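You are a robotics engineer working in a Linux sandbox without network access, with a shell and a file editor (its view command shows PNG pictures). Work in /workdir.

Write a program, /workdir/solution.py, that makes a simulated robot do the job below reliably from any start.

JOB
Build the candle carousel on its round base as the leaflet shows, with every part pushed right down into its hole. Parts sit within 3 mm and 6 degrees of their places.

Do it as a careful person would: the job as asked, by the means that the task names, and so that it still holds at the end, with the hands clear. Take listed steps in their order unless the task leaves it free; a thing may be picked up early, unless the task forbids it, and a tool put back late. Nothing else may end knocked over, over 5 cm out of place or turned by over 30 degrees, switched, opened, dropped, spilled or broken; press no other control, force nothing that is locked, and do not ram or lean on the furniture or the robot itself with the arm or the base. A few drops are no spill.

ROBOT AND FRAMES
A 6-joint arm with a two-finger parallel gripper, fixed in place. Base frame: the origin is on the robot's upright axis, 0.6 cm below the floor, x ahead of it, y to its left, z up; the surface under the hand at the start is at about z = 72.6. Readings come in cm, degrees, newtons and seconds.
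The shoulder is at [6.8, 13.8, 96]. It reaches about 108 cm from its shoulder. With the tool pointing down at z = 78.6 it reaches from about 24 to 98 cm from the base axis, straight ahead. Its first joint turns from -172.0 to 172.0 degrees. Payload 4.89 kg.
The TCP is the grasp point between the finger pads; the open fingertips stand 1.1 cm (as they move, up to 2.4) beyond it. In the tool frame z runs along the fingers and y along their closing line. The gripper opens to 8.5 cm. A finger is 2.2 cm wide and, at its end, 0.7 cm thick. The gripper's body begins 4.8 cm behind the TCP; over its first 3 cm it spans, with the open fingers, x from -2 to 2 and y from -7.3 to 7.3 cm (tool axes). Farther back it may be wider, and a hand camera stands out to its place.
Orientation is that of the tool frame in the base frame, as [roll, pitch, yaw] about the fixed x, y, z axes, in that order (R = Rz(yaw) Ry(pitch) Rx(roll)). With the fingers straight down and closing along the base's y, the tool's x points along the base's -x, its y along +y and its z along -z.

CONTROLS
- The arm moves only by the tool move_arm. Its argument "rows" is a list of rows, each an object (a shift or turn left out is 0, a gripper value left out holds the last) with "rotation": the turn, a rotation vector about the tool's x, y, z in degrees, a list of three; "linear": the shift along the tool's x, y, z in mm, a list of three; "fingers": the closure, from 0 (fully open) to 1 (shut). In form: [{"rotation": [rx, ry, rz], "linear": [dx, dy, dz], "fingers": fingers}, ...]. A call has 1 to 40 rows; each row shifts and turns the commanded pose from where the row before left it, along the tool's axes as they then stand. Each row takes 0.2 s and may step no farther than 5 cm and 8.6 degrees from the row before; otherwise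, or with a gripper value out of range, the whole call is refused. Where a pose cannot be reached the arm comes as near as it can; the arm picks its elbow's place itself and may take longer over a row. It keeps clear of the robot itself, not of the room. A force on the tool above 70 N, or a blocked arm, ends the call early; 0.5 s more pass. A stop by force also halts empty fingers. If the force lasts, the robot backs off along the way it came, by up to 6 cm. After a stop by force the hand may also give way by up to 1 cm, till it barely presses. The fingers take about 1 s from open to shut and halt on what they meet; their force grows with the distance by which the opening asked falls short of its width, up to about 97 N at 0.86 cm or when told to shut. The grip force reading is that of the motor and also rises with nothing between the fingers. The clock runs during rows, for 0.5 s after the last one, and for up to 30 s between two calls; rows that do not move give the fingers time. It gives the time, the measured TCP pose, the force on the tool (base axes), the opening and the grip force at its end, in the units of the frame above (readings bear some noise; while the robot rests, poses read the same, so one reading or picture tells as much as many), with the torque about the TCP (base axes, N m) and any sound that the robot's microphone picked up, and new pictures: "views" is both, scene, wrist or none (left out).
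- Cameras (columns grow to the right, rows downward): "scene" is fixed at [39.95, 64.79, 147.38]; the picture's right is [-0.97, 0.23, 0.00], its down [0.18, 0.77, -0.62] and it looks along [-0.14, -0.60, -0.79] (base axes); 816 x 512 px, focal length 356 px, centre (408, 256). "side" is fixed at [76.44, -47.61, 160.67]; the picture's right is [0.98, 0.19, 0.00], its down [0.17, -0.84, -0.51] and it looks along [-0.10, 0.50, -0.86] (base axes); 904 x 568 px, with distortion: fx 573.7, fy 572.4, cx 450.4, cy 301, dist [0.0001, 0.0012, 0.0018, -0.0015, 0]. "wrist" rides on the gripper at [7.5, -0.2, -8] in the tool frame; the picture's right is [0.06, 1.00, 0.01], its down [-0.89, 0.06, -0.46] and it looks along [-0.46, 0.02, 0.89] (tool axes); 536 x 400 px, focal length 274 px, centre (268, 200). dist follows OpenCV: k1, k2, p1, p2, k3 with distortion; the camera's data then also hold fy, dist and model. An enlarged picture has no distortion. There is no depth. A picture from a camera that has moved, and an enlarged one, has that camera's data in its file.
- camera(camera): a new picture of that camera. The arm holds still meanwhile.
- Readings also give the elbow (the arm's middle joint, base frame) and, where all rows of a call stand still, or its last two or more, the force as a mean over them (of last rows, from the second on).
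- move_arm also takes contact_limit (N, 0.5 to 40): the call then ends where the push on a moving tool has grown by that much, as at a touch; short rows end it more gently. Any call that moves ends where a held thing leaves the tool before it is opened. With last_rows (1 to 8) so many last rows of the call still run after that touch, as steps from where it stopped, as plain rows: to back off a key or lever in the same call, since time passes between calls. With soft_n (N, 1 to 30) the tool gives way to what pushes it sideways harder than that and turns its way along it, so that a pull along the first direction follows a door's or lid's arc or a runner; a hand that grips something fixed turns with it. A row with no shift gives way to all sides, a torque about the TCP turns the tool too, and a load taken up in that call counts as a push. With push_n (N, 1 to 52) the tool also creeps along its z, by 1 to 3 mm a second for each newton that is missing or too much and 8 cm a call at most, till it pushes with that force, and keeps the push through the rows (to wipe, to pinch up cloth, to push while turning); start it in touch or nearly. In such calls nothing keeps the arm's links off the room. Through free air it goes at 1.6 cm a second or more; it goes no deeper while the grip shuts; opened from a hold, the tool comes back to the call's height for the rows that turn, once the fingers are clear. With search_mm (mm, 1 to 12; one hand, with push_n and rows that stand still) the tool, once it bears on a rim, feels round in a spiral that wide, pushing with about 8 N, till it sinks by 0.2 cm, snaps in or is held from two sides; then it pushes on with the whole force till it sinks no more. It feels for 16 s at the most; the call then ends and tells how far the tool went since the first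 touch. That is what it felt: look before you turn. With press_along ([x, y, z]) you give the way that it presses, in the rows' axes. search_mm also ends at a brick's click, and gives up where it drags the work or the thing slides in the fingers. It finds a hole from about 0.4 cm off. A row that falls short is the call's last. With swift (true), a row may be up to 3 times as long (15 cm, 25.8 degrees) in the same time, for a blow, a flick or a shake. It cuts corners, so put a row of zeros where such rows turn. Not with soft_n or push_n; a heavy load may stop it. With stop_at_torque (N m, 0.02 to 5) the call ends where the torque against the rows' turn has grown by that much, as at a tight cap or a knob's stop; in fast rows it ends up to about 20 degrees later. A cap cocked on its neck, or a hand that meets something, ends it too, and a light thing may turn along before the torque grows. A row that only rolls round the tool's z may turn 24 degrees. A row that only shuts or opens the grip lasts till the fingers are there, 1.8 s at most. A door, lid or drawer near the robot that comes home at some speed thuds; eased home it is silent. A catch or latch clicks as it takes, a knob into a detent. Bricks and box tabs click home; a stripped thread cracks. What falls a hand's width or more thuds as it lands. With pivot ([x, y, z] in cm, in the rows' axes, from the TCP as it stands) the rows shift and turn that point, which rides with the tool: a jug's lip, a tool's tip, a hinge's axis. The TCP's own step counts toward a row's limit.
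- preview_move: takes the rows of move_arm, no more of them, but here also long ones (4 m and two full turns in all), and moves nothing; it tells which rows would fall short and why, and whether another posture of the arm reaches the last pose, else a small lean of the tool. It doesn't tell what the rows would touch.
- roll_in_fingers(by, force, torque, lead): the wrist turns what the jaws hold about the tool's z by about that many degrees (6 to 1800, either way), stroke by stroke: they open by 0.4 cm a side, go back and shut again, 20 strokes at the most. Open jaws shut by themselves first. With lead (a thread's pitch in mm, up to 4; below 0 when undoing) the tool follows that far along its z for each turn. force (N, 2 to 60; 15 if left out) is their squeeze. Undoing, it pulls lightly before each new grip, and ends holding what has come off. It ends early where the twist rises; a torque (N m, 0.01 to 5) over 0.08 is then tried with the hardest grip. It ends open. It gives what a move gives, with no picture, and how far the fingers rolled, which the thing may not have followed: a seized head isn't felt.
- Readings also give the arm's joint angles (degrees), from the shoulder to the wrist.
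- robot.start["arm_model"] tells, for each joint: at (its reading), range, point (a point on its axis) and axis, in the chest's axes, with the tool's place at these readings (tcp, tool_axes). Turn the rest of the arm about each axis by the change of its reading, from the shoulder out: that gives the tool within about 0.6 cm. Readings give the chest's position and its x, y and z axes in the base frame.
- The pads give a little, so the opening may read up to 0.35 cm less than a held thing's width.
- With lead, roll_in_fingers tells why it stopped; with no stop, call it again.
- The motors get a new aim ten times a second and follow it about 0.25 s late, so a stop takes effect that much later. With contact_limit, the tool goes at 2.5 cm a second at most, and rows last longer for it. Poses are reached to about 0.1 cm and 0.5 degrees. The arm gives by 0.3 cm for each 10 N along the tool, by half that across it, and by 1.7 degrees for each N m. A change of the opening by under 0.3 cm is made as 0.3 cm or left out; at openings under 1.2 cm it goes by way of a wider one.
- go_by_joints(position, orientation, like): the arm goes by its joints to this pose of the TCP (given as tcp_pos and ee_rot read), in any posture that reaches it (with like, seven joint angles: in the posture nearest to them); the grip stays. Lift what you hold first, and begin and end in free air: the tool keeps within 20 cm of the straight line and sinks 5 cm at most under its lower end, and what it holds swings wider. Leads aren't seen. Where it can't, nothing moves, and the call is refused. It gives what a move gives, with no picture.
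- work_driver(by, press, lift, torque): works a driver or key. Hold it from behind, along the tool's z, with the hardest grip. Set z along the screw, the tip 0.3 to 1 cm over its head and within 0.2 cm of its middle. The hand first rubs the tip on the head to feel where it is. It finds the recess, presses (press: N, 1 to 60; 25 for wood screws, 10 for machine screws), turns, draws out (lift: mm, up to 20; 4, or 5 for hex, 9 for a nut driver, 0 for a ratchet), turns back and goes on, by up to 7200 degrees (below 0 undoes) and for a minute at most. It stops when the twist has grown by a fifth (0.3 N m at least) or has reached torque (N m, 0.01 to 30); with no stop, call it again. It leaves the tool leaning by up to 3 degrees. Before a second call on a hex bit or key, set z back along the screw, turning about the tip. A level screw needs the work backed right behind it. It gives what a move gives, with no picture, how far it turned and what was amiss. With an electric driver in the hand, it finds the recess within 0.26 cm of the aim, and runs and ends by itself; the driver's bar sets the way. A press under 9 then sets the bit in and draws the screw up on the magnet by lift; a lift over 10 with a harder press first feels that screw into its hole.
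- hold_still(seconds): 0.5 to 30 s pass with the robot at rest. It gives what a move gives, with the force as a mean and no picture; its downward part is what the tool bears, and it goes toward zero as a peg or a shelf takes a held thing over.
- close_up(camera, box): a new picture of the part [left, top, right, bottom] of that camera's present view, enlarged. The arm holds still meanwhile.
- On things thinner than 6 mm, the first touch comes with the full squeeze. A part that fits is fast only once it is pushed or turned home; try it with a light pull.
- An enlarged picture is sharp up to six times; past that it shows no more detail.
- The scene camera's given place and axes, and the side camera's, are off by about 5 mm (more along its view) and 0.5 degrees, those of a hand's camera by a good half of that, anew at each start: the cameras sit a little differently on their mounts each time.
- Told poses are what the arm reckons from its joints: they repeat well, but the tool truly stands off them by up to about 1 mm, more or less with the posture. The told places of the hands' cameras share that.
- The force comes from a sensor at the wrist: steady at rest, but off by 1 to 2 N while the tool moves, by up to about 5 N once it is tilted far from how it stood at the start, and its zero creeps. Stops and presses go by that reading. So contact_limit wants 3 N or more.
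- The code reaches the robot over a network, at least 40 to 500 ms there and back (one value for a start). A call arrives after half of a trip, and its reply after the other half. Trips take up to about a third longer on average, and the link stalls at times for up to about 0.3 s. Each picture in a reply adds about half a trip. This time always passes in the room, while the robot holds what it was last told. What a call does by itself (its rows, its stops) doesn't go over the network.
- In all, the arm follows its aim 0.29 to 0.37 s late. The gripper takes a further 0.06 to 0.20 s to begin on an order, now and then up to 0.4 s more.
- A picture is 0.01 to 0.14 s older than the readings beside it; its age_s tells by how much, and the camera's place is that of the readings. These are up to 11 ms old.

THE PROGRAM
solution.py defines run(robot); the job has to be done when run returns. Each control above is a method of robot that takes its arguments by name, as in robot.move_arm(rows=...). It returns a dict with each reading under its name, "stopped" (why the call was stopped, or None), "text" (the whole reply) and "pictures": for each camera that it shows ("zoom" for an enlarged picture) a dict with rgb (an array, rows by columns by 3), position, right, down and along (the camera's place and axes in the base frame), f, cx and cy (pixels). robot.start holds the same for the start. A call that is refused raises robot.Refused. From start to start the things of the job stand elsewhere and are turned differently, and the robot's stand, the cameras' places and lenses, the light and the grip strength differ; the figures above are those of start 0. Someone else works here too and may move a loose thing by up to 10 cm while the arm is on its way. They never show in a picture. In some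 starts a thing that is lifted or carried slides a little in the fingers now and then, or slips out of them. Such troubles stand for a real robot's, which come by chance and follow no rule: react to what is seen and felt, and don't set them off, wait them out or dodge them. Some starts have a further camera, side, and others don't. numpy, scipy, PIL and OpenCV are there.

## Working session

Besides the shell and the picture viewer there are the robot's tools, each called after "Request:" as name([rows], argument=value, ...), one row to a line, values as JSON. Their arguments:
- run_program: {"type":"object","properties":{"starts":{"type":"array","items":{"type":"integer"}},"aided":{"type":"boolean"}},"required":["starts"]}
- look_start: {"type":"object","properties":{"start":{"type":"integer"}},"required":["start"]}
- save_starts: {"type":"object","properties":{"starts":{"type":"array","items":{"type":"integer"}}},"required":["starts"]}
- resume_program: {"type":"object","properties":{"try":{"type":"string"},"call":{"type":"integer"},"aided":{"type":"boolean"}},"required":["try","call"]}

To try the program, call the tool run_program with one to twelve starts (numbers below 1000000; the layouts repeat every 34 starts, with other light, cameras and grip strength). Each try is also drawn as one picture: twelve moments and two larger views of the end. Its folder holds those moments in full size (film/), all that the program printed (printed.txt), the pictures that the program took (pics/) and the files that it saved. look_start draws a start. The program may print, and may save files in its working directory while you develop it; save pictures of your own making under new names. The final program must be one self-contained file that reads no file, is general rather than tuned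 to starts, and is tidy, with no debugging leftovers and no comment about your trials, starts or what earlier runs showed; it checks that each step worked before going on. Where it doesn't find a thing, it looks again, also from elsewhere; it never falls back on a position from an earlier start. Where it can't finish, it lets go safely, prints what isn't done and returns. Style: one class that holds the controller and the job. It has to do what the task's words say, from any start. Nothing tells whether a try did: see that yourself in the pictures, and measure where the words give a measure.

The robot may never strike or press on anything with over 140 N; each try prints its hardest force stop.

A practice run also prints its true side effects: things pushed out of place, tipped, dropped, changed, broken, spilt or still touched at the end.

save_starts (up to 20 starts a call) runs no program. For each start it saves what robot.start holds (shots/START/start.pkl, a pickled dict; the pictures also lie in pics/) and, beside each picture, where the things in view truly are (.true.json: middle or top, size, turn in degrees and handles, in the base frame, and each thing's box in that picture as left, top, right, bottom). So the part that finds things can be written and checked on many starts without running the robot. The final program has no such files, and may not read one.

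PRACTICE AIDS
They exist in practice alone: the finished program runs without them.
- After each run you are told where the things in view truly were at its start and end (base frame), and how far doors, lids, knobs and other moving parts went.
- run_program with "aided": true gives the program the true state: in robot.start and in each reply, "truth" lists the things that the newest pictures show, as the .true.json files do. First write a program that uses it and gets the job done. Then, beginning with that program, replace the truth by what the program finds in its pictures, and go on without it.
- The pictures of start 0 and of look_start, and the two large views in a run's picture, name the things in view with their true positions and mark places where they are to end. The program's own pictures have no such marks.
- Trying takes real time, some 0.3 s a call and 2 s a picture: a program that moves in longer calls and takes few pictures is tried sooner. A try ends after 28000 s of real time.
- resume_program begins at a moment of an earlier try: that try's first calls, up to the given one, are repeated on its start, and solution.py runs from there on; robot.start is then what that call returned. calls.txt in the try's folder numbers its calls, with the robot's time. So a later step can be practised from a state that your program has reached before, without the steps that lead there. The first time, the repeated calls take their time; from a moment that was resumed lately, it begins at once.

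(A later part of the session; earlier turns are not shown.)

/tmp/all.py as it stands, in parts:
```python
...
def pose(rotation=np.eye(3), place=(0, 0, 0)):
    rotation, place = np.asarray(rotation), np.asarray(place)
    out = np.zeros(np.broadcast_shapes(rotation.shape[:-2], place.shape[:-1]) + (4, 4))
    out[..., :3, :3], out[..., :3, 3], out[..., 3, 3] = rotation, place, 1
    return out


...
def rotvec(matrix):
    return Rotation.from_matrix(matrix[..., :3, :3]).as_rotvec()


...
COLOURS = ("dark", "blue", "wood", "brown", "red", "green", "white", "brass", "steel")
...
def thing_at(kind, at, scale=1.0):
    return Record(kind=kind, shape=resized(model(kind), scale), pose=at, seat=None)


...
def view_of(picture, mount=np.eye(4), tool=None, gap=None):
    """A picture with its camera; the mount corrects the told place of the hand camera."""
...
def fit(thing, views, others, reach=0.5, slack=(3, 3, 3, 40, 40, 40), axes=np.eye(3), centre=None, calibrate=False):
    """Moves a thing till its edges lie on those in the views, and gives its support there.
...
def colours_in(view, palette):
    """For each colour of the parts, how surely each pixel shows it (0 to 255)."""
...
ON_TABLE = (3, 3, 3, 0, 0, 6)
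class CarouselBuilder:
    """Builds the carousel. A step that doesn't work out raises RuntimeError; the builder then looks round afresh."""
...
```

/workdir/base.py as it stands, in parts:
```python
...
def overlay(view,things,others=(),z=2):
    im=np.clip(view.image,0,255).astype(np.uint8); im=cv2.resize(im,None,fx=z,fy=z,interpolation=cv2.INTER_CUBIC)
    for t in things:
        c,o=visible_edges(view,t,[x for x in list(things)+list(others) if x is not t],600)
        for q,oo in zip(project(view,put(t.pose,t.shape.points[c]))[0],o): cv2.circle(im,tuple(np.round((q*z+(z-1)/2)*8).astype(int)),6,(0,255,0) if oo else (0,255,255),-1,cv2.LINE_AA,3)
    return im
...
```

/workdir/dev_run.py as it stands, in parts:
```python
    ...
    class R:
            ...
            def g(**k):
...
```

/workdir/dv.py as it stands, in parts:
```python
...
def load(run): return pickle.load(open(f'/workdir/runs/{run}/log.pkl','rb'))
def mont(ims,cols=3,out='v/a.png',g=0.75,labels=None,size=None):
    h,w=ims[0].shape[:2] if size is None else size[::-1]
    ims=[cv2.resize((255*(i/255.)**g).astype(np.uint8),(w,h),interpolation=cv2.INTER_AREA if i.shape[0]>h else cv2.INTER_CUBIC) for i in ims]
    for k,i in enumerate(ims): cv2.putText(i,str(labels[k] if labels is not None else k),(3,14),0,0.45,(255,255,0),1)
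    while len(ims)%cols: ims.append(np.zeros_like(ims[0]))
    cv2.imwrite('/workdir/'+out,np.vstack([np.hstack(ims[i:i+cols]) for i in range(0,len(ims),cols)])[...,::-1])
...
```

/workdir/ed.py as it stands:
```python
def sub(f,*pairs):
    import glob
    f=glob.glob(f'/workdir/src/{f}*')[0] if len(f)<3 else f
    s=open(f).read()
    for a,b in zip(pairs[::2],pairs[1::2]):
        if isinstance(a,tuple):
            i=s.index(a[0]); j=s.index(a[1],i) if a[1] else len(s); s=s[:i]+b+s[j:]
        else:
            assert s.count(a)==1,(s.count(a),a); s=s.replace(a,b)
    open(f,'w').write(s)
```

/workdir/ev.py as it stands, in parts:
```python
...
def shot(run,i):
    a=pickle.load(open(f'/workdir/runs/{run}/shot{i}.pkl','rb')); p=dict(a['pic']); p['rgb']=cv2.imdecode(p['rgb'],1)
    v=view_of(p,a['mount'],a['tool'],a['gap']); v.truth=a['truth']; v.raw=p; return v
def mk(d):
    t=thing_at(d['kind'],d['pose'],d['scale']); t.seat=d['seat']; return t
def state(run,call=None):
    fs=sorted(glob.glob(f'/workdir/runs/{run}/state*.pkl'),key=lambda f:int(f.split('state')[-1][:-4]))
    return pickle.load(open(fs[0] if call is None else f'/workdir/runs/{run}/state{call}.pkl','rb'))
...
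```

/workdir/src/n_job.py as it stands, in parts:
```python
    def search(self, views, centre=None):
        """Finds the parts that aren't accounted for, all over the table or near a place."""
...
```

```bash
cd /workdir && cat > q17.py <<'E'
from ev import *
for run in sys.argv[1:]:
    n=len(glob.glob(f'runs/{run}/shot*.pkl'))
    a=pickle.load(open(f'runs/{run}/shot{n-1}.pkl','rb'))
    tr=a['truth']
    for t in (tr['things'] if isinstance(tr,dict) else tr):
        if 'vane' in t['name'] or 'turnt' in t['name']: print(t)
    if isinstance(tr,dict): print([k for k in tr])
E
python3 q17.py 016_start7 016_start28; cat dv.py | head -40
```

```text
{'name': 'carousel turntable', 'centre': [56.2, 32.9, 83.1], 'size': [9.6, 9.6, 19.3], 'yaw': -10.0, 'tilt': 0, 'foot_top_z': [73.5, 92.7]}
{'name': 'vane hub', 'centre': [56.1, 32.9, 93.0], 'size': [4.6, 4.6, 4.0], 'yaw': -101.0, 'tilt': 3, 'foot_top_z': [90.9, 95.2]}
{'name': 'wooden vane', 'centre': [50.4, 31.0, 93.2], 'size': [9.8, 3.9, 3.0], 'yaw': -161.0, 'tilt': 6, 'foot_top_z': [91.2, 95.3]}
{'name': 'wooden vane', 'centre': [54.9, 27.0, 93.5], 'size': [9.8, 3.9, 3.0], 'yaw': -101.0, 'tilt': 5, 'foot_top_z': [91.5, 95.4]}
{'name': 'carousel turntable', 'centre': [54.6, 26.1, 84.4], 'size': [9.9, 9.9, 20.0], 'yaw': 133.0, 'tilt': 0, 'foot_top_z': [74.5, 94.4]}
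{'name': 'vane hub', 'centre': [54.5, 26.1, 94.7], 'size': [4.8, 4.8, 4.2], 'yaw': -7.0, 'tilt': 2, 'foot_top_z': [92.5, 96.9]}
{'name': 'wooden vane', 'centre': [50.7, 21.1, 95.2], 'size': [10.1, 4.1, 3.1], 'yaw': -127.0, 'tilt': 4, 'foot_top_z': [93.3, 97.2]}
{'name': 'wooden vane', 'centre': [60.7, 25.3, 95.5], 'size': [10.1, 4.1, 3.1], 'yaw': -7.0, 'tilt': 1, 'foot_top_z': [93.8, 97.2]}
import pickle,numpy as np,cv2
def load(run): return pickle.load(open(f'/workdir/runs/{run}/log.pkl','rb'))
def mont(ims,cols=3,out='v/a.png',g=0.75,labels=None,size=None):
    h,w=ims[0].shape[:2] if size is None else size[::-1]
    ims=[cv2.resize((255*(i/255.)**g).astype(np.uint8),(w,h),interpolation=cv2.INTER_AREA if i.shape[0]>h else cv2.INTER_CUBIC) for i in ims]
    for k,i in enumerate(ims): cv2.putText(i,str(labels[k] if labels is not None else k),(3,14),0,0.45,(255,255,0),1)
    while len(ims)%cols: ims.append(np.zeros_like(ims[0]))
    cv2.imwrite('/workdir/'+out,np.vstack([np.hstack(ims[i:i+cols]) for i in range(0,len(ims),cols)])[...,::-1])
def ortho(p,o,ex,ey,xr,yr,ppc,grid=1.0,h=None):
    from cal0 import pr
    xs=np.arange(xr[0],xr[1],1/ppc); ys=np.arange(yr[0],yr[1],1/ppc)
    P=np.array(o)+xs[None,:,None]*ex+ys[:,None,None]*ey
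    u=pr(p,P,h).astype(np.float32)
    im=cv2.remap(p['rgb'],u[...,0],u[...,1],cv2.INTER_CUBIC); im=(255*(im/255.)**0.55).astype(np.uint8)
    if grid:
        ov=im.copy()
        for x in np.arange(np.ceil(xr[0]/grid)*grid,xr[1],grid):
            c=int(round((x-xr[0])*ppc)); cv2.line(ov,(c,0),(c,len(ys)),(0,255,255) if abs(x)>1e-6 else (255,0,0),1)
        for y in np.arange(np.ceil(yr[0]/grid)*grid,yr[1],grid):
            c=int(round((y-yr[0])*ppc)); cv2.line(ov,(0,c),(len(xs),c),(0,255,255) if abs(y)>1e-6 else (255,0,0),1)
        im=cv2.addWeighted(im,0.72,ov,0.28,0)
        for x in np.arange(np.ceil(xr[0]/grid)*grid,xr[1],grid): cv2.putText(im,'%g'%round(x,2),(int((x-xr[0])*ppc)+1,len(ys)-4),0,0.35,(255,255,0),1)
        for y in np.arange(np.ceil(yr[0]/grid)*grid,yr[1],grid): cv2.putText(im,'%g'%round(y,2),(1,int((y-yr[0])*ppc)-1),0,0.35,(255,255,0),1)
    return im
def save(ims,out='v/a.png'):
    H=max(i.shape[0] for i in ims)
    cv2.imwrite('/workdir/'+out,np.hstack([np.pad(i,((0,H-i.shape[0]),(0,4),(0,0))) for i in ims])[...,::-1])
def Rof(e):
    from scipy.spatial.transform import Rotation as Rot
    return Rot.from_euler('xyz',e,degrees=True).as_matrix()
```

```bash
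cd /workdir && cat > q18.py <<'E'
from ev import *
# changes in the truth from shot to shot while nothing is held
for run in sys.argv[1:]:
    n=len(glob.glob(f'runs/{run}/shot*.pkl')); known=[]
    for i in range(min(n,50)):
        a=pickle.load(open(f'runs/{run}/shot{i}.pkl','rb'))
        if a['call']>77+68*('13' in run): break
        for t in a['truth'] or []:
            if not any(k['name']==t['name'] and np.linalg.norm(np.subtract(k['centre'],t['centre']))<0.5 for k in known):
                known.append(t)
                if i>2 and 'vane' not in t['name'] or 'turnt' in t['name']: print(run,i,a['call'],t['name'],t['centre'],t['tilt'])
E
python3 q18.py 016_start13 016_start15; python3 ev.py 016_start15 s1 s2 s21 s22 s23 s24
```

```text
016_start13 0 5 carousel turntable [77.2, 44.0, 83.0] 0
016_start15 0 5 carousel turntable [81.8, 23.3, 83.1] 0
```

View /workdir/v/a.png

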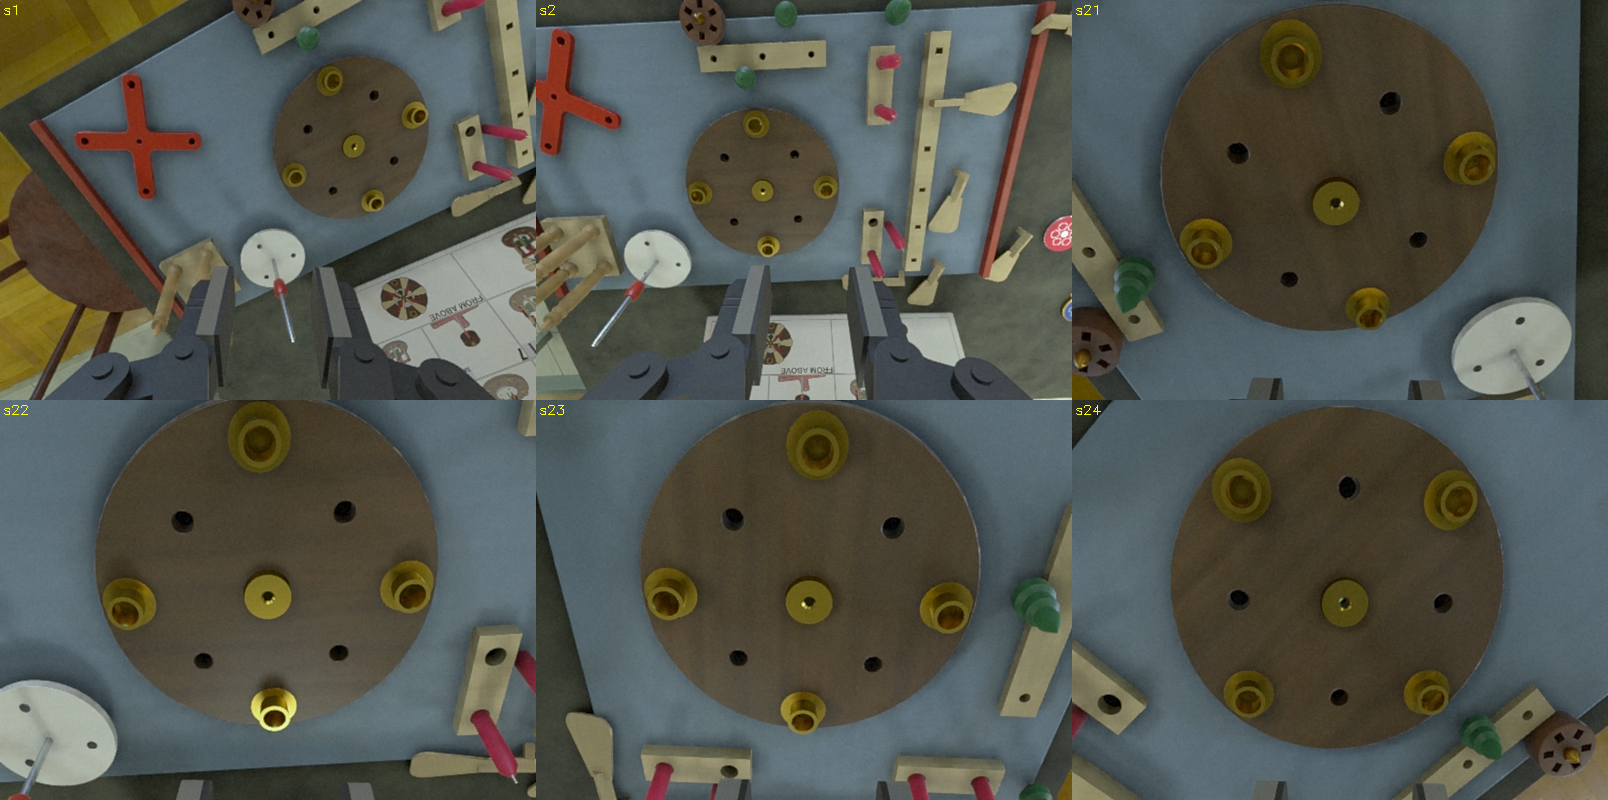

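```bash
cd /workdir && cat > q19.py <<'E'
from ev import *
for run in sys.argv[1:]:
    D=state(run); tray=mk(D['fixed'][0])
    vs=[shot(run,i) for i in range(1,25)]
    for v in vs: v.eye=view_of(v.raw,D['mount']).eye
    r=fit(tray,vs,[],0.2,ON_TABLE,calibrate=True)
    print(run,'support %.2f'%r.support,'scale %.3f'%D['scale'],'mount',D['mount'][:3,3],np.degrees(rotvec(D['mount'])),'grain %.2f'%np.median([v.grain for v in vs]),'mean',np.mean([v.image.mean((0,1)) for v in vs],0), 'tray z %.2f'%tray.pose[2,3])
    print(np.round([fit(mk(D['fixed'][0]),[v],[],0.2,(0,)*6).support for v in vs],2))
    if run==sys.argv[1]: mont([overlay(vs[i],[tray]) for i in (0,1,5,10,21,22)],3,size=(536,400))
E
OMP_NUM_THREADS=1 python3 q19.py 016_start15 016_start13 016_start7 016_start2 016_start22 016_start28 016_start31 016_start17
```

```text
016_start15 support 0.46 scale 0.963 mount [-0.218  0.363 -0.243] [0.148 0.184 0.173] grain 2.32 mean [66.805 67.798 57.527] tray z 73.21
[0.59 0.27 0.38 0.35 0.33 0.28 0.27 0.3  0.26 0.62 0.69 0.4  0.37 0.17 0.17 0.07 0.17 0.24 0.25 0.27 0.24 0.22 0.57 0.72]
016_start13 support 0.68 scale 0.940 mount [-0.035  0.059 -0.341] [ 0.021  0.042 -0.049] grain 2.84 mean [76.897 72.301 58.353] tray z 73.25
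[0.68 0.7  0.57 0.58 0.64 0.58 0.6  0.62 0.63 0.7  0.7  0.61 0.67 0.67 0.67 0.7  0.65 0.71 0.7  0.68 0.62 0.69 0.68 0.74]
016_start7 support 0.70 scale 0.960 mount [-0.004 -0.22  -0.279] [ 0.374 -0.053 -0.152] grain 2.10 mean [63.485 57.513 45.867] tray z 72.49
[0.71 0.72 0.65 0.6  0.68 0.61 0.61 0.66 0.62 0.72 0.74 0.65 0.72 0.7  0.7  0.64 0.68 0.66 0.68 0.64 0.72 0.73 0.75 0.72]
016_start2 support 0.72 scale 1.001 mount [ 0.287 -0.274 -0.369] [-0.138  0.095  0.107] grain 1.66 mean [71.733 62.387 54.947] tray z 72.88
[0.72 0.77 0.65 0.64 0.64 0.64 0.63 0.63 0.66 0.7  0.73 0.66 0.72 0.72 0.74 0.7  0.72 0.69 0.67 0.72 0.7  0.74 0.73 0.75]
016_start22 support 0.69 scale 0.962 mount [-0.028 -0.233  0.424] [-0.173 -0.392  0.147] grain 1.70 mean [62.354 58.508 50.036] tray z 72.86
[0.67 0.67 0.56 0.57 0.66 0.55 0.63 0.58 0.64 0.68 0.71 0.64 0.67 0.67 0.72 0.7  0.67 0.73 0.72 0.66 0.63 0.68 0.7  0.73]
016_start28 support 0.70 scale 0.996 mount [-0.028  0.134 -0.461] [-0.09   0.176 -0.123] grain 1.82 mean [61.725 53.015 47.825] tray z 73.51
[0.71 0.71 0.66 0.65 0.71 0.52 0.67 0.67 0.67 0.69 0.74 0.62 0.7  0.73 0.74 0.64 0.71 0.68 0.64 0.71 0.67 0.64 0.69 0.71]
016_start31 support 0.69 scale 0.998 mount [ 0.308  0.051 -0.343] [ 0.116 -0.084  0.168] grain 1.61 mean [69.074 61.817 50.859] tray z 72.25
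[0.65 0.68 0.55 0.6  0.66 0.56 0.66 0.63 0.58 0.7  0.75 0.62 0.7  0.67 0.67 0.59 0.7  0.63 0.69 0.66 0.69 0.72 0.72 0.75]
016_start17 support 0.72 scale 0.941 mount [-0.181  0.082 -0.046] [-0.042 -0.182  0.233] grain 2.00 mean [78.487 67.11  56.827] tray z 73.40
[0.73 0.73 0.57 0.66 0.7  0.61 0.6  0.67 0.7  0.65 0.7  0.66 0.72 0.76 0.73 0.72 0.67 0.77 0.63 0.7  0.74 0.76 0.69 0.7 ]
```

View /workdir/v/a.png

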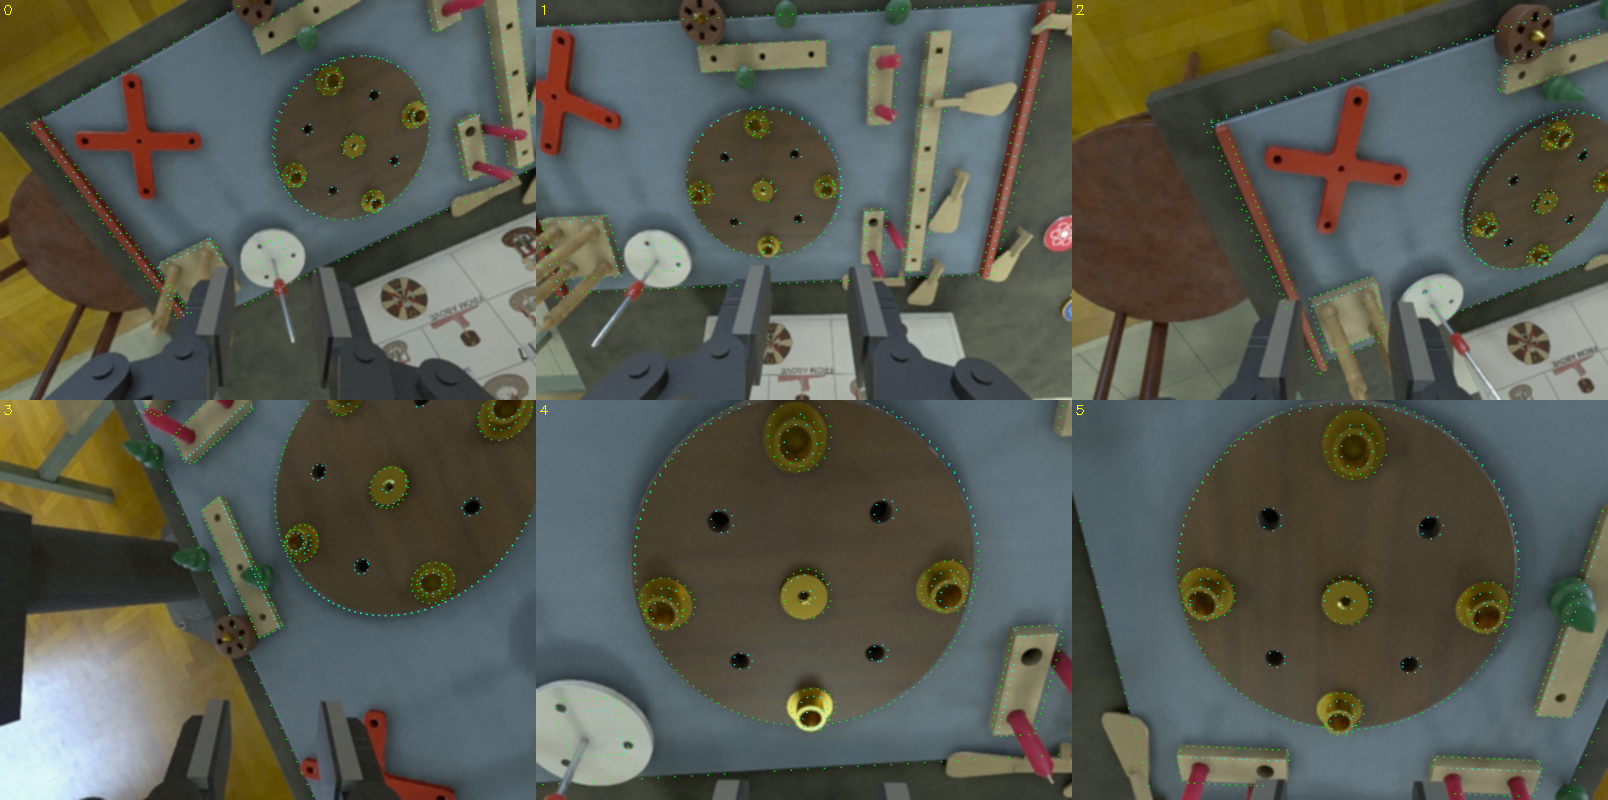

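```bash
cd /workdir && cat > q20.py <<'E'
from ev import *
run=sys.argv[1]
D=state(run)
def trial(seq,reset=False):
    tray=mk(D['fixed'][0]); mount=np.eye(4) if reset else D['mount']; scale=D['scale']
    vs=[shot(run,i) for i in range(1,25)]
    for v in vs: v.eye=view_of(v.raw,mount).eye
    for reach,sel in seq:
        r=fit(tray,vs[sel],[],reach,ON_TABLE,calibrate=True)
        mount=mount@r.mount; scale*=r.growth; tray=thing_at('tray',tray.pose,scale)
        for v in vs: v.eye=v.eye@r.mount
        print(reach,'support %.2f'%r.support,'scale %.3f'%scale,'mount',mount[:3,3],np.degrees(rotvec(mount)),tray.pose[:3,3])
    print()
A=slice(None); B=slice(-4,None)
trial([(0.8,A),(0.8,A),(0.4,A),(0.4,A),(0.2,A)])
trial([(1.5,A),(1.5,A),(0.4,A),(0.2,A)],True)
trial([(1.5,B),(0.8,A),(0.4,A),(0.2,A)],True)
E
OMP_NUM_THREADS=1 python3 q20.py 016_start15
```

```text
0.8 support 0.68 scale 0.942 mount [-0.046  0.032  0.202] [-0.227  0.185  0.054] [63.157 27.329 73.34 ]
0.8 support 0.68 scale 0.942 mount [-0.041  0.026  0.205] [-0.233  0.182  0.051] [63.157 27.33  73.336]
0.4 support 0.68 scale 0.942 mount [-0.041  0.026  0.205] [-0.233  0.182  0.051] [63.157 27.329 73.337]
0.4 support 0.68 scale 0.942 mount [-0.041  0.026  0.205] [-0.233  0.181  0.051] [63.157 27.329 73.336]
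0.2 support 0.68 scale 0.942 mount [-0.041  0.026  0.205] [-0.233  0.181  0.051] [63.157 27.329 73.336]

1.5 support 0.68 scale 0.942 mount [-0.042  0.028  0.201] [-0.231  0.181  0.053] [63.157 27.328 73.339]
1.5 support 0.68 scale 0.942 mount [-0.041  0.026  0.205] [-0.232  0.181  0.05 ] [63.157 27.329 73.337]
0.4 support 0.68 scale 0.942 mount [-0.041  0.026  0.205] [-0.233  0.181  0.05 ] [63.157 27.329 73.336]
0.2 support 0.68 scale 0.942 mount [-0.041  0.026  0.205] [-0.233  0.182  0.051] [63.157 27.329 73.336]

1.5 support 0.71 scale 0.950 mount [ 0.051  0.036 -0.046] [-0.284 -0.045  0.344] [63.162 27.328 73.273]
0.8 support 0.68 scale 0.942 mount [-0.043  0.026  0.205] [-0.233  0.183  0.052] [63.157 27.33  73.337]
0.4 support 0.68 scale 0.942 mount [-0.041  0.026  0.205] [-0.233  0.181  0.051] [63.157 27.33  73.336]
0.2 support 0.68 scale 0.942 mount [-0.041  0.026  0.205] [-0.233  0.181  0.051] [63.157 27.329 73.336]
```

```bash
cd /workdir && python3 - <<'E'
from ed import sub
sub('m','for reach in (1.5, 0.4, 0.2):','for reach in (1.5, 1.5, 0.8, 0.8, 0.4, 0.2):')
E
cat >> ev.py <<'E'
def builder(run,call=None):
    D=state(run,call); b=CarouselBuilder.__new__(CarouselBuilder)
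    b.fixed,b.parts=[mk(d) for d in D['fixed']],[mk(d) for d in D['parts']]
    b.tray,b.mount,b.scale,b.palette=b.fixed[0],D['mount'],D['scale'],Record(**D['palette'])
    b.held=None; b.failures=0; b.chance=np.random.default_rng(0); return b
def shots(run,c0,c1,b):
    out=[]
    for i in range(len(glob.glob(f'/workdir/runs/{run}/shot*.pkl'))):
        c=pickle.load(open(f'/workdir/runs/{run}/shot{i}.pkl','rb'))['call']
        if c0<c<=c1:
            v=shot(run,i); v.eye=view_of(v.raw,b.mount).eye; v.colours=colours_in(v,b.palette); v.n=i; out.append(v)
    return out
E
cat > q21.py <<'E'
from ev import *
import base; base.DBG=1
run='016_start13'
b=builder(run,77); vs=shots(run,6,77,b); b.search(vs)
b=builder(run,318); v2=shots(run,250,318,b); b.search(v2)
print([t for t in v2[-1].truth if 'pillar' in t['name']])
W=COLOURS.index('white'); Wd=COLOURS.index('wood'); g=lambda m:np.dstack([m]*3)
mont([vs[1].raw['rgb'],g(vs[1].colours[W]),g(vs[8].colours[W]),v2[-4].raw['rgb'],g(v2[-4].colours[Wd]),v2[10].raw['rgb']],3,size=(536,400))
E
OMP_NUM_THREADS=1 python3 q21.py
```

```text
turntable True 0.25 [29.7 37.4  1.8] [0.08 0.07 0.07 0.15 0.1  0.08] [0.17 2.85]
turntable True 0.23 [29.3 38.9  1.8] [0.08 0.16 0.1  0.08 0.08 0.06] [0.15 3.4 ]
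turntable False 0.88 [  9.8 -16.3   2.1] [0.69] [0.96 0.1 ]
pillar True 0.26 [ 25.2 -23.1   7. ] [0.14 0.14 0.14 0.1  0.08 0.1 ] [0.23 2.96]
pillar True 0.2 [ 27.2 -22.7   7. ] [0.09 0.1  0.13 0.08 0.08 0.11] [0.19 2.45]
pillar False 0.39 [ 26.1 -22.3   0.8] [0.18 0.17 0.14 0.14 0.14 0.14 0.14 0.15 0.17 0.18 0.17 0.17] [ 0.35 92.96]
pillar False 0.43 [ 28.5 -23.1   3.8] [0.11 0.11 0.09 0.09 0.09 0.1  0.11 0.12 0.13 0.15 0.08 0.08] [  0.4  114.71]
pillar False 0.4 [ 5.1 -6.3  5. ] [0.13 0.15 0.13 0.16 0.09 0.09 0.08 0.08 0.09 0.08 0.08 0.08] [ 0.35 60.31]
[{'name': 'turned pillar', 'centre': [80.8, 35.1, 81.1], 'size': [2.1, 2.1, 15.0], 'yaw': 13.0, 'tilt': 0, 'foot_top_z': [73.6, 88.6]}, {'name': 'turned pillar', 'centre': [84.3, 39.8, 81.1], 'size': [2.1, 2.1, 15.0], 'yaw': 4.0, 'tilt': 0, 'foot_top_z': [73.6, 88.6]}, {'name': 'turned pillar', 'centre': [65.1, 49.6, 75.6], 'size': [2.1, 2.1, 15.0], 'yaw': -110.0, 'tilt': 90, 'foot_top_z': [74.3, 76.9]}, {'name': 'turned pillar', 'centre': [88.5, 36.7, 81.1], 'size': [2.1, 2.1, 15.0], 'yaw': -153.0, 'tilt': 0, 'foot_top_z': [73.6, 88.6]}]
```

View /workdir/v/a.png

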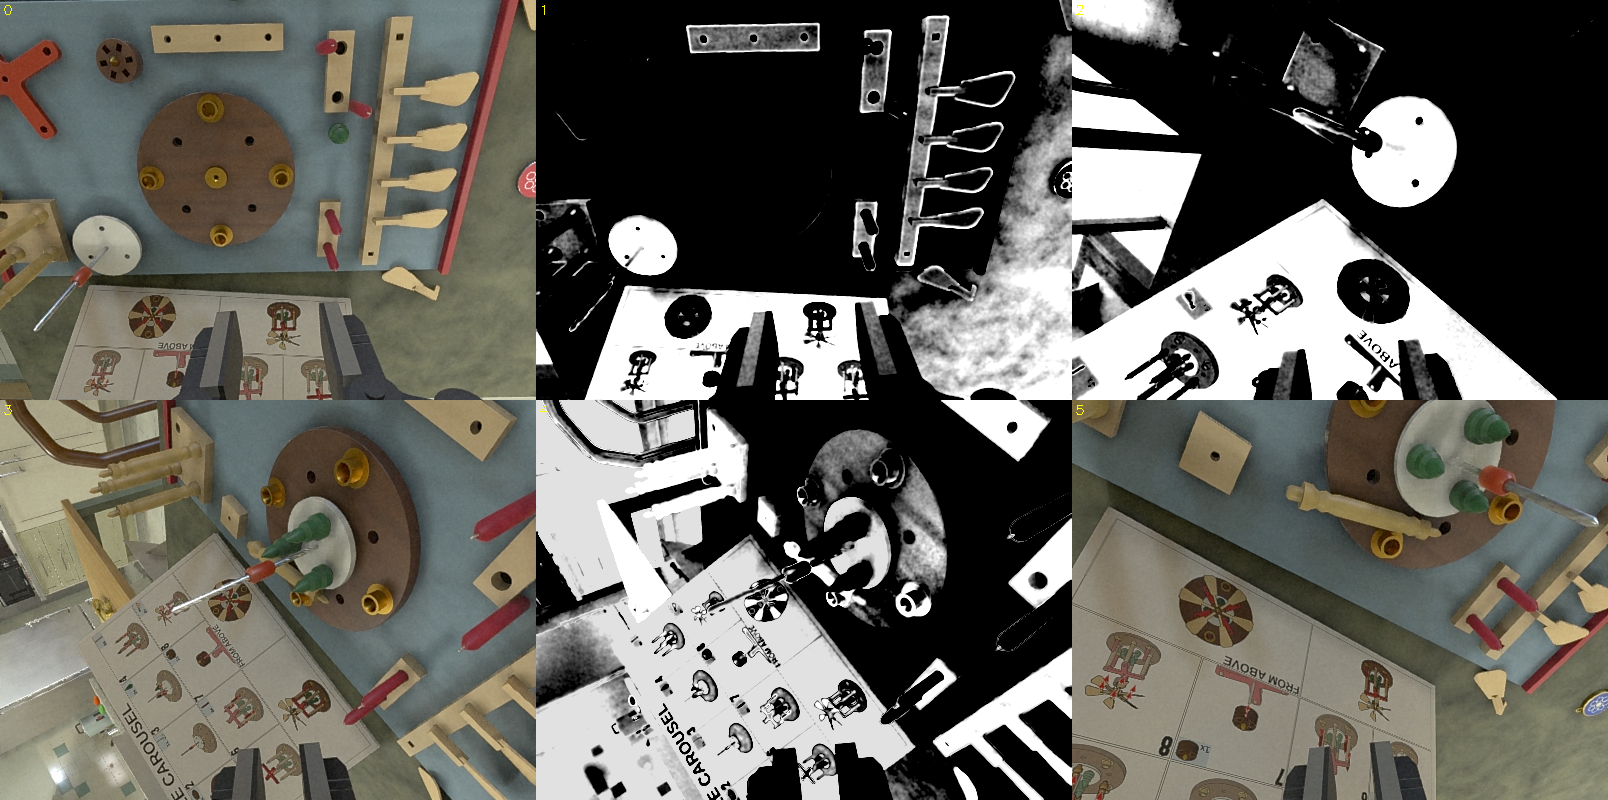

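```bash
cd /workdir && sed -n '/^== cross/,/^== candle 0/p' runs/016_start2/log.txt | cut -c1-200; grep -A4 "^221 " runs/016_start22/log.txt | cut -c1-200;  grep -A7 "^227 " runs/016_start31/log.txt | cut -c1-200; python3 ev.py 016_start2 91 98 103 016_start22 221 016_start31 230 231
```

```text
== cross 0 call 257 parts 20 real 595 cpu 82
82 c261 before support=0.73 move=[0.01 0.02 0.00] tilt=0.10 cost=1.06 skew=0.00 grip=[2.80 0.00 2.57] axis=[-0.00 0.00 -1.00]
83 c264 shut error=[-0.05 0.09 -0.01] gap=0.02 force=[0.07 -0.26 0.87] squeeze=41.20
84 c266 grip slid=False support=[0.64 0.69] move=[-0.00 0.06 0.00] free=0.09 turn=[0.06 -0.96 0.00]
85 c269 grip slid=False support=[0.58 0.61] move=[0.05 0.00 0.00] free=0.07 turn=[-0.03 1.09 0.03]
86 c271 holder support=0.66 move=[0.01 0.01 -0.01] turn=[0.00 0.00 -0.06]
87 c271 grip slid=False support=[0.57 0.59] move=[0.01 0.01 0.00] free=0.05 turn=[0.09 0.01 -0.06]
88 c272 holder support=0.65 move=[0.02 -0.02 0.00] turn=[0.03 0.09 -2.80]
89 c276 down nudge=[0.00 0.00 0.00] off=[-0.03 -0.01 -0.33] force=[0.03 0.13 0.84]
90 c278 push off=[0.08 0.02 0.19] force=[-0.99 0.03 18.06]
91 c282 holder support=0.67 move=[-0.01 0.03 -0.01] turn=[0.00 0.00 0.03]
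92 c282 seated support=[0.55 0.55 0.56 0.32 0.22 0.20 0.11 0.10 0.11 0.12 0.14] off=[-0.03 -0.01 0.42] turn=[0.91 3.06 -0.13]
93 c285 shut error=[-0.05 -0.00 0.01] gap=0.00 force=[-0.19 -0.17 0.85] squeeze=40.90
94 c286 push off=[0.18 0.24 -0.01] force=[-1.74 -0.44 24.55]
95 c287 push off=[0.23 0.24 -0.07] force=[-3.59 -1.31 35.68]
96 c288 push off=[0.22 0.24 -0.13] force=[-3.23 -1.59 36.83]
97 c289 push off=[0.20 0.21 -0.14] force=[-2.89 -0.98 36.54]
98 c293 holder support=0.68 move=[0.02 0.03 0.00] turn=[0.00 0.00 0.02]
99 c293 seated support=[0.43 0.45 0.45 0.29 0.22 0.16 0.12 0.07 0.08 0.08 0.08] off=[-0.02 0.02 0.25] turn=[1.97 1.24 0.09]
100 c296 shut error=[-0.04 0.00 0.04] gap=0.00 force=[0.04 -0.15 1.20] squeeze=41.00
101 c297 push off=[0.22 0.12 -0.46] force=[-3.06 -0.50 27.84]
102 c301 holder support=0.68 move=[0.02 0.01 -0.02] turn=[0.00 0.00 0.01]
103 c301 seated support=[0.43 0.43 0.43 0.24 0.18 0.08 0.09 0.06 0.06 0.10 0.10] off=[-0.01 0.02 0.10] turn=[2.66 0.84 0.35]
== candle 0 call 301 parts 20 real 731 cpu 85
221 c572 before support=0.83 move=[-0.06 -0.06 0.00] tilt=6.67 cost=8.09 skew=0.00 grip=[-1.78 -0.30 2.87] axis=[0.00 -0.00 -1.00]
222 c575 shut error=[-0.11 0.02 -0.11] gap=-0.76 force=[-0.60 -0.63 2.27] squeeze=61.70
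223 c576 TROUBLE what=the fingers didn't get the vane
224 c644 review kind=turntable support=0.46 samples=2033
225 c644 review kind=candle support=0.58 samples=1579
227 c655 before support=0.74 move=[-0.03 0.01 0.00] tilt=30.08 cost=5.70 skew=0.00 grip=[-1.38 0.00 2.66] axis=[0.17 0.00 -0.98]
228 c658 shut error=[0.01 0.01 -0.03] gap=0.01 force=[0.58 -3.06 1.04] squeeze=40.30
229 c660 grip slid=False support=[0.60 0.62] move=[0.02 -0.01 -0.00] free=-0.02 turn=[-0.35 0.07 0.47]
230 c663 grip slid=False support=[0.66 0.67] move=[-0.03 -0.02 -0.00] free=-0.07 turn=[0.10 0.06 0.04]
231 c665 holder support=0.30 move=[-0.08 -0.06 -0.00] turn=[-0.01 0.01 -0.72]
232 c665 TROUBLE what=the hub isn't where it was
233 c683 laid cost=1.20 parts=20
== vane 5 call 683 parts 20 real 1641 cpu 158
```

```bash
cd /workdir && cat > tr.py <<'E'
from ev import *
run,name,c0,c1=sys.argv[1],sys.argv[2],int(sys.argv[3]),int(sys.argv[4])
last=None
for i in range(len(glob.glob(f'runs/{run}/shot*.pkl'))):
    a=pickle.load(open(f'runs/{run}/shot{i}.pkl','rb'))
    if c0<=a['call']<=c1:
        s=' | '.join(f"{t['centre']} y{t['yaw']:.0f} t{t['tilt']} {t['foot_top_z']}" for t in a['truth'] or [] if any(n in t['name'] for n in name.split(',')))
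        if s!=last: print(f's{i} c{a["call"]}',s)
        last=s
E
python3 tr.py 016_start2 cross,turntable 270 600 | head -20; python3 tr.py 016_start2 pillar 255 302; for s in 7 22 28 31; do python3 tr.py 016_start$s cross,turntable 370 400 | tail -1; done; python3 ev.py 016_start2 92 99 103 016_start22 221 016_start31 230 231
```

```text
s68 c271 [58.8, 30.7, 83.8] y-12 t0 [73.7, 93.8] | [55.7, 30.4, 95.2] y97 t0 [94.6, 95.7]
s70 c282 [58.8, 30.7, 83.8] y-12 t0 [73.7, 93.8] | [58.8, 30.7, 88.2] y97 t2 [87.4, 89.1]
s71 c293 [58.8, 30.7, 83.8] y-12 t0 [73.7, 93.8] | [58.9, 30.8, 87.9] y97 t0 [87.4, 88.5]
s72 c301 [58.8, 30.7, 83.8] y-12 t0 [73.7, 93.8] | [58.9, 30.7, 87.9] y97 t0 [87.4, 88.5]
s92 c396 [58.8, 30.7, 83.8] y-12 t0 [73.7, 93.8] | [58.8, 30.7, 87.9] y97 t0 [87.4, 88.5]
s119 c527 [58.8, 30.7, 83.8] y-12 t0 [73.7, 93.8] | [58.8, 30.8, 87.9] y97 t0 [87.4, 88.5]
s124 c549 [58.8, 30.7, 83.8] y-12 t0 [73.7, 93.8] | [58.8, 30.8, 87.9] y96 t0 [87.4, 88.5]
s64 c257 [52.0, 29.9, 81.1] y96 t0 [73.2, 89.1] | [57.9, 37.5, 81.1] y-151 t0 [73.2, 89.1] | [65.6, 31.6, 81.1] y-81 t0 [73.2, 89.1] | [59.7, 24.0, 81.1] y-78 t0 [73.1, 89.1]
s70 c282 [52.0, 29.9, 81.1] y96 t0 [73.1, 89.1] | [57.9, 37.5, 81.1] y-151 t0 [73.1, 89.1] | [65.6, 31.6, 81.1] y-81 t0 [73.1, 89.1] | [59.7, 24.0, 81.1] y-78 t0 [73.1, 89.1]
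s71 c293 [52.1, 29.9, 81.1] y96 t0 [73.1, 89.1] | [58.0, 37.5, 81.1] y-152 t0 [73.1, 89.1] | [65.6, 31.6, 81.2] y-81 t0 [73.1, 89.2] | [59.7, 24.0, 81.1] y-78 t0 [73.1, 89.2]
s72 c301 [52.1, 29.9, 81.1] y96 t0 [73.1, 89.1] | [58.0, 37.5, 81.1] y-152 t0 [73.1, 89.1] | [65.6, 31.6, 81.1] y-81 t0 [73.1, 89.1] | [59.7, 24.0, 81.1] y-78 t0 [73.1, 89.1]
s90 c383 [56.1, 32.9, 83.1] y-10 t0 [73.5, 92.7] | [56.2, 32.9, 87.1] y-175 t0 [86.6, 87.5]
s88 c372 [64.9, 31.4, 83.4] y-159 t0 [73.8, 93.1] | [64.9, 31.5, 87.4] y-177 t0 [86.9, 87.9]
s95 c400 [54.6, 26.1, 84.4] y132 t0 [74.5, 94.4] | [54.5, 26.0, 88.6] y178 t0 [88.1, 89.1]
s89 c372 [59.8, 38.7, 83.2] y114 t0 [73.2, 93.2] | [59.8, 38.7, 87.4] y-83 t1 [86.7, 88.1]
```

View /workdir/v/a.png

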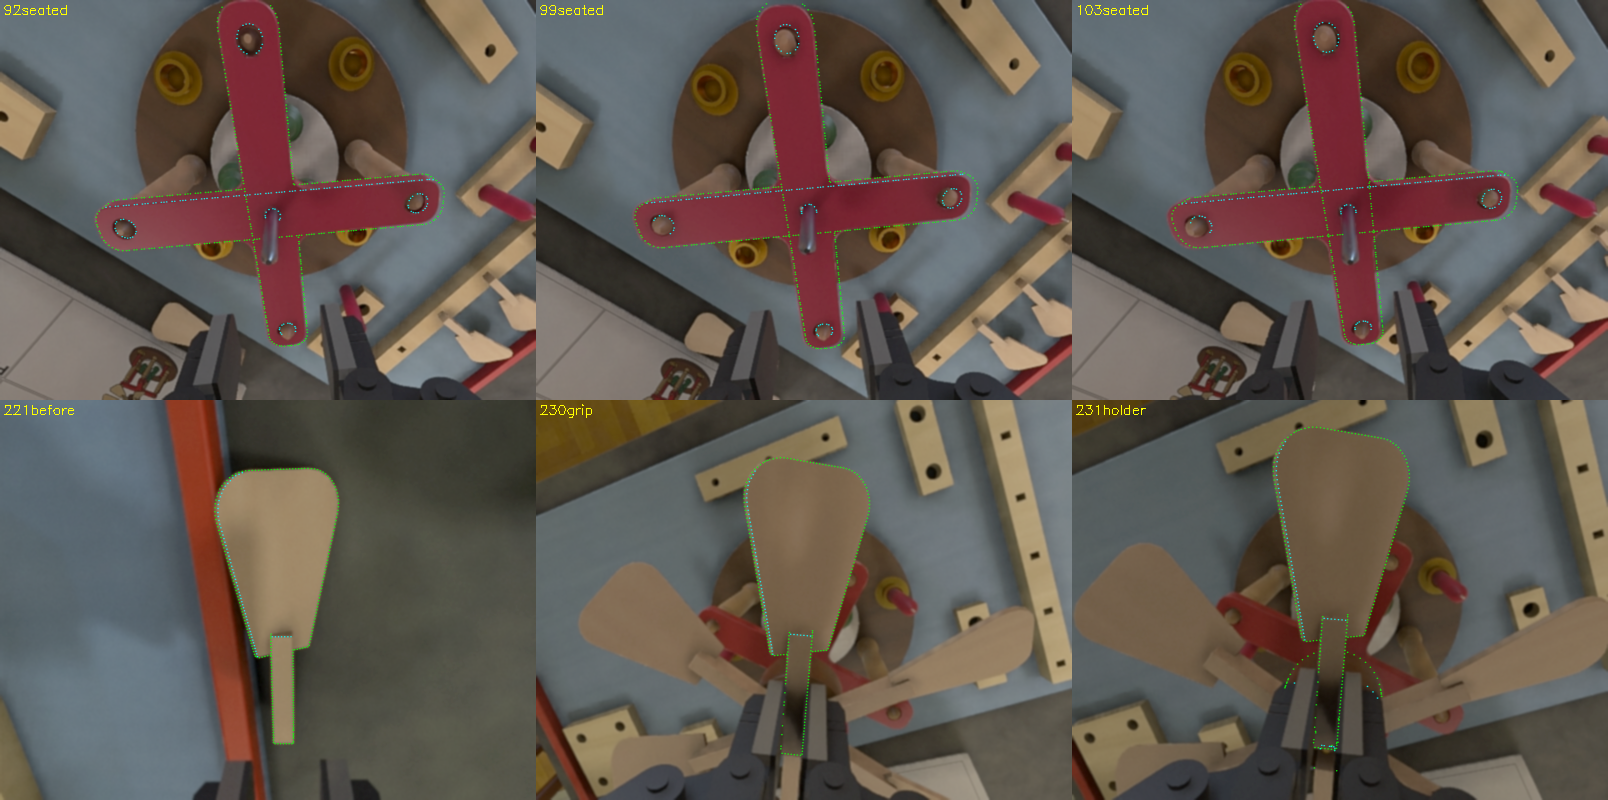

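```bash
cd /workdir && cat > solution.py <<'E'
import numpy as np
from scipy.spatial.transform import Rotation
def run(robot):
    r=robot.start; R=Rotation.from_euler('xyz',r['ee_rot'],degrees=True).as_matrix(); p=np.array(r['tcp_pos'])
    for n in (3,5,5,7,7,9,9,12,12,16):
        r=robot.move_arm(rows=[{"linear":[0,0,0]}]*3,push_n=n,press_along=(-R[2]).tolist())
        print(n,np.round(r['tcp_pos']-p,2),r['ft_force'],r.get('mean force'),r['stopped'],round(r['clock'],1))
E
```

```text
(no output)
```

Request:
resume_program(try="016_start13", call=337, aided=true)

```text
start 13: the program ran to its end; ended at 540 s after 10 calls; force stops 0; side effects: carousel post is still touched; picture: runs/017_start13/film.png
truly, at the start (base frame, cm): carousel turntable middle [77.2, 44.0, 83.0], turned -37.0 degrees; small turned tree middle [36.0, 35.1, 75.3], turned -52.0 degrees; small turned tree middle [43.2, 31.4, 75.3], turned 121.0 degrees; small turned tree middle [42.6, 50.9, 76.2], turned -163.0 degrees; turned pillar middle [80.8, 35.1, 81.1], turned 13.0 degrees; turned pillar middle [84.3, 39.8, 81.1], turned 4.0 degrees; turned pillar middle [83.6, 29.5, 80.8], turned 139.0 degrees; turned pillar middle [88.5, 36.7, 81.1], turned -153.0 degrees; carousel cross middle [70.1, 22.0, 73.8], turned 169.0 degrees; thin candle middle [39.0, 42.0, 77.1], turned -137.0 degrees; thin candle middle [39.4, 49.4, 77.1], turned 67.0 degrees; thin candle middle [49.4, 59.4, 77.1], turned -90.0 degrees; thin candle middle [52.4, 63.5, 77.1], turned -150.0 degrees; vane hub middle [58.0, 29.0, 75.3], turned -150.0 degrees; wooden vane middle [17.7, 50.9, 73.1], turned 104.0 degrees; wooden vane middle [31.5, 53.2, 75.4], turned 143.0 degrees
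truly, at the end (base frame, cm): carousel turntable middle [58.2, 45.8, 83.6], turned -37.0 degrees; small turned tree middle [57.0, 48.6, 78.3], turned -22.0 degrees; small turned tree middle [56.4, 43.4, 78.3], turned 107.0 degrees; small turned tree middle [61.1, 45.5, 78.3], turned -180.0 degrees; turned pillar middle [57.3, 52.1, 81.1], turned 51.0 degrees; turned pillar middle [84.3, 39.8, 81.1], turned 4.0 degrees; turned pillar middle [65.4, 49.3, 75.6], turned -112.0 degrees; turned pillar middle [88.5, 36.7, 81.1], turned -153.0 degrees; carousel cross middle [70.1, 22.0, 73.8], turned 169.0 degrees; thin candle middle [39.0, 42.0, 77.1], turned -137.0 degrees; thin candle middle [39.4, 49.4, 77.1], turned 67.0 degrees; thin candle middle [49.4, 59.4, 77.1], turned -90.0 degrees; thin candle middle [52.4, 63.5, 77.1], turned -150.0 degrees; vane hub middle [58.0, 29.0, 75.3], turned -150.0 degrees; wooden vane middle [17.7, 50.9, 73.1], turned 104.0 degrees; wooden vane middle [31.5, 53.2, 75.4], turned 143.0 degrees
3 [0.01 0.   0.  ] [-0.4, -2.5, 4.4] [-0.39, -2.05, 3.1] None 528.0
5 [ 0.01 -0.01 -0.01] [-0.6, -2.2, 4.3] [-0.56, -2.3, 4.33] None 529.3
5 [ 0.01 -0.02 -0.02] [-0.7, -2.3, 4.4] [-0.64, -2.38, 4.79] None 530.6
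7 [ 0.01 -0.01 -0.11] [-0.4, -2.2, 4.7] [-0.56, -2.32, 4.98] None 531.9
7 [ 0.02 -0.01 -0.14] [-0.5, -2.2, 5.9] [-0.55, -2.29, 5.76] None 533.2
9 [ 0.01 -0.02 -0.28] [-0.4, -2.1, 7.3] [-0.54, -2.08, 6.85] None 534.5
9 [ 0.01 -0.02 -0.33] [-0.8, -2.4, 7.6] [-0.66, -2.15, 7.54] None 535.9
12 [ 0.04 -0.02 -0.6 ] [-0.6, -2.6, 8.7] [-0.82, -2.72, 8.45] None 537.3
12 [ 0.04 -0.01 -0.78] [-1.1, -2.6, 8.8] [-0.8, -2.5, 8.89] None 538.6
16 [ 0.06  0.02 -0.99] [-1.5, -4.5, 13.7] [-1.38, -3.54, 11.33] None 539.9
```

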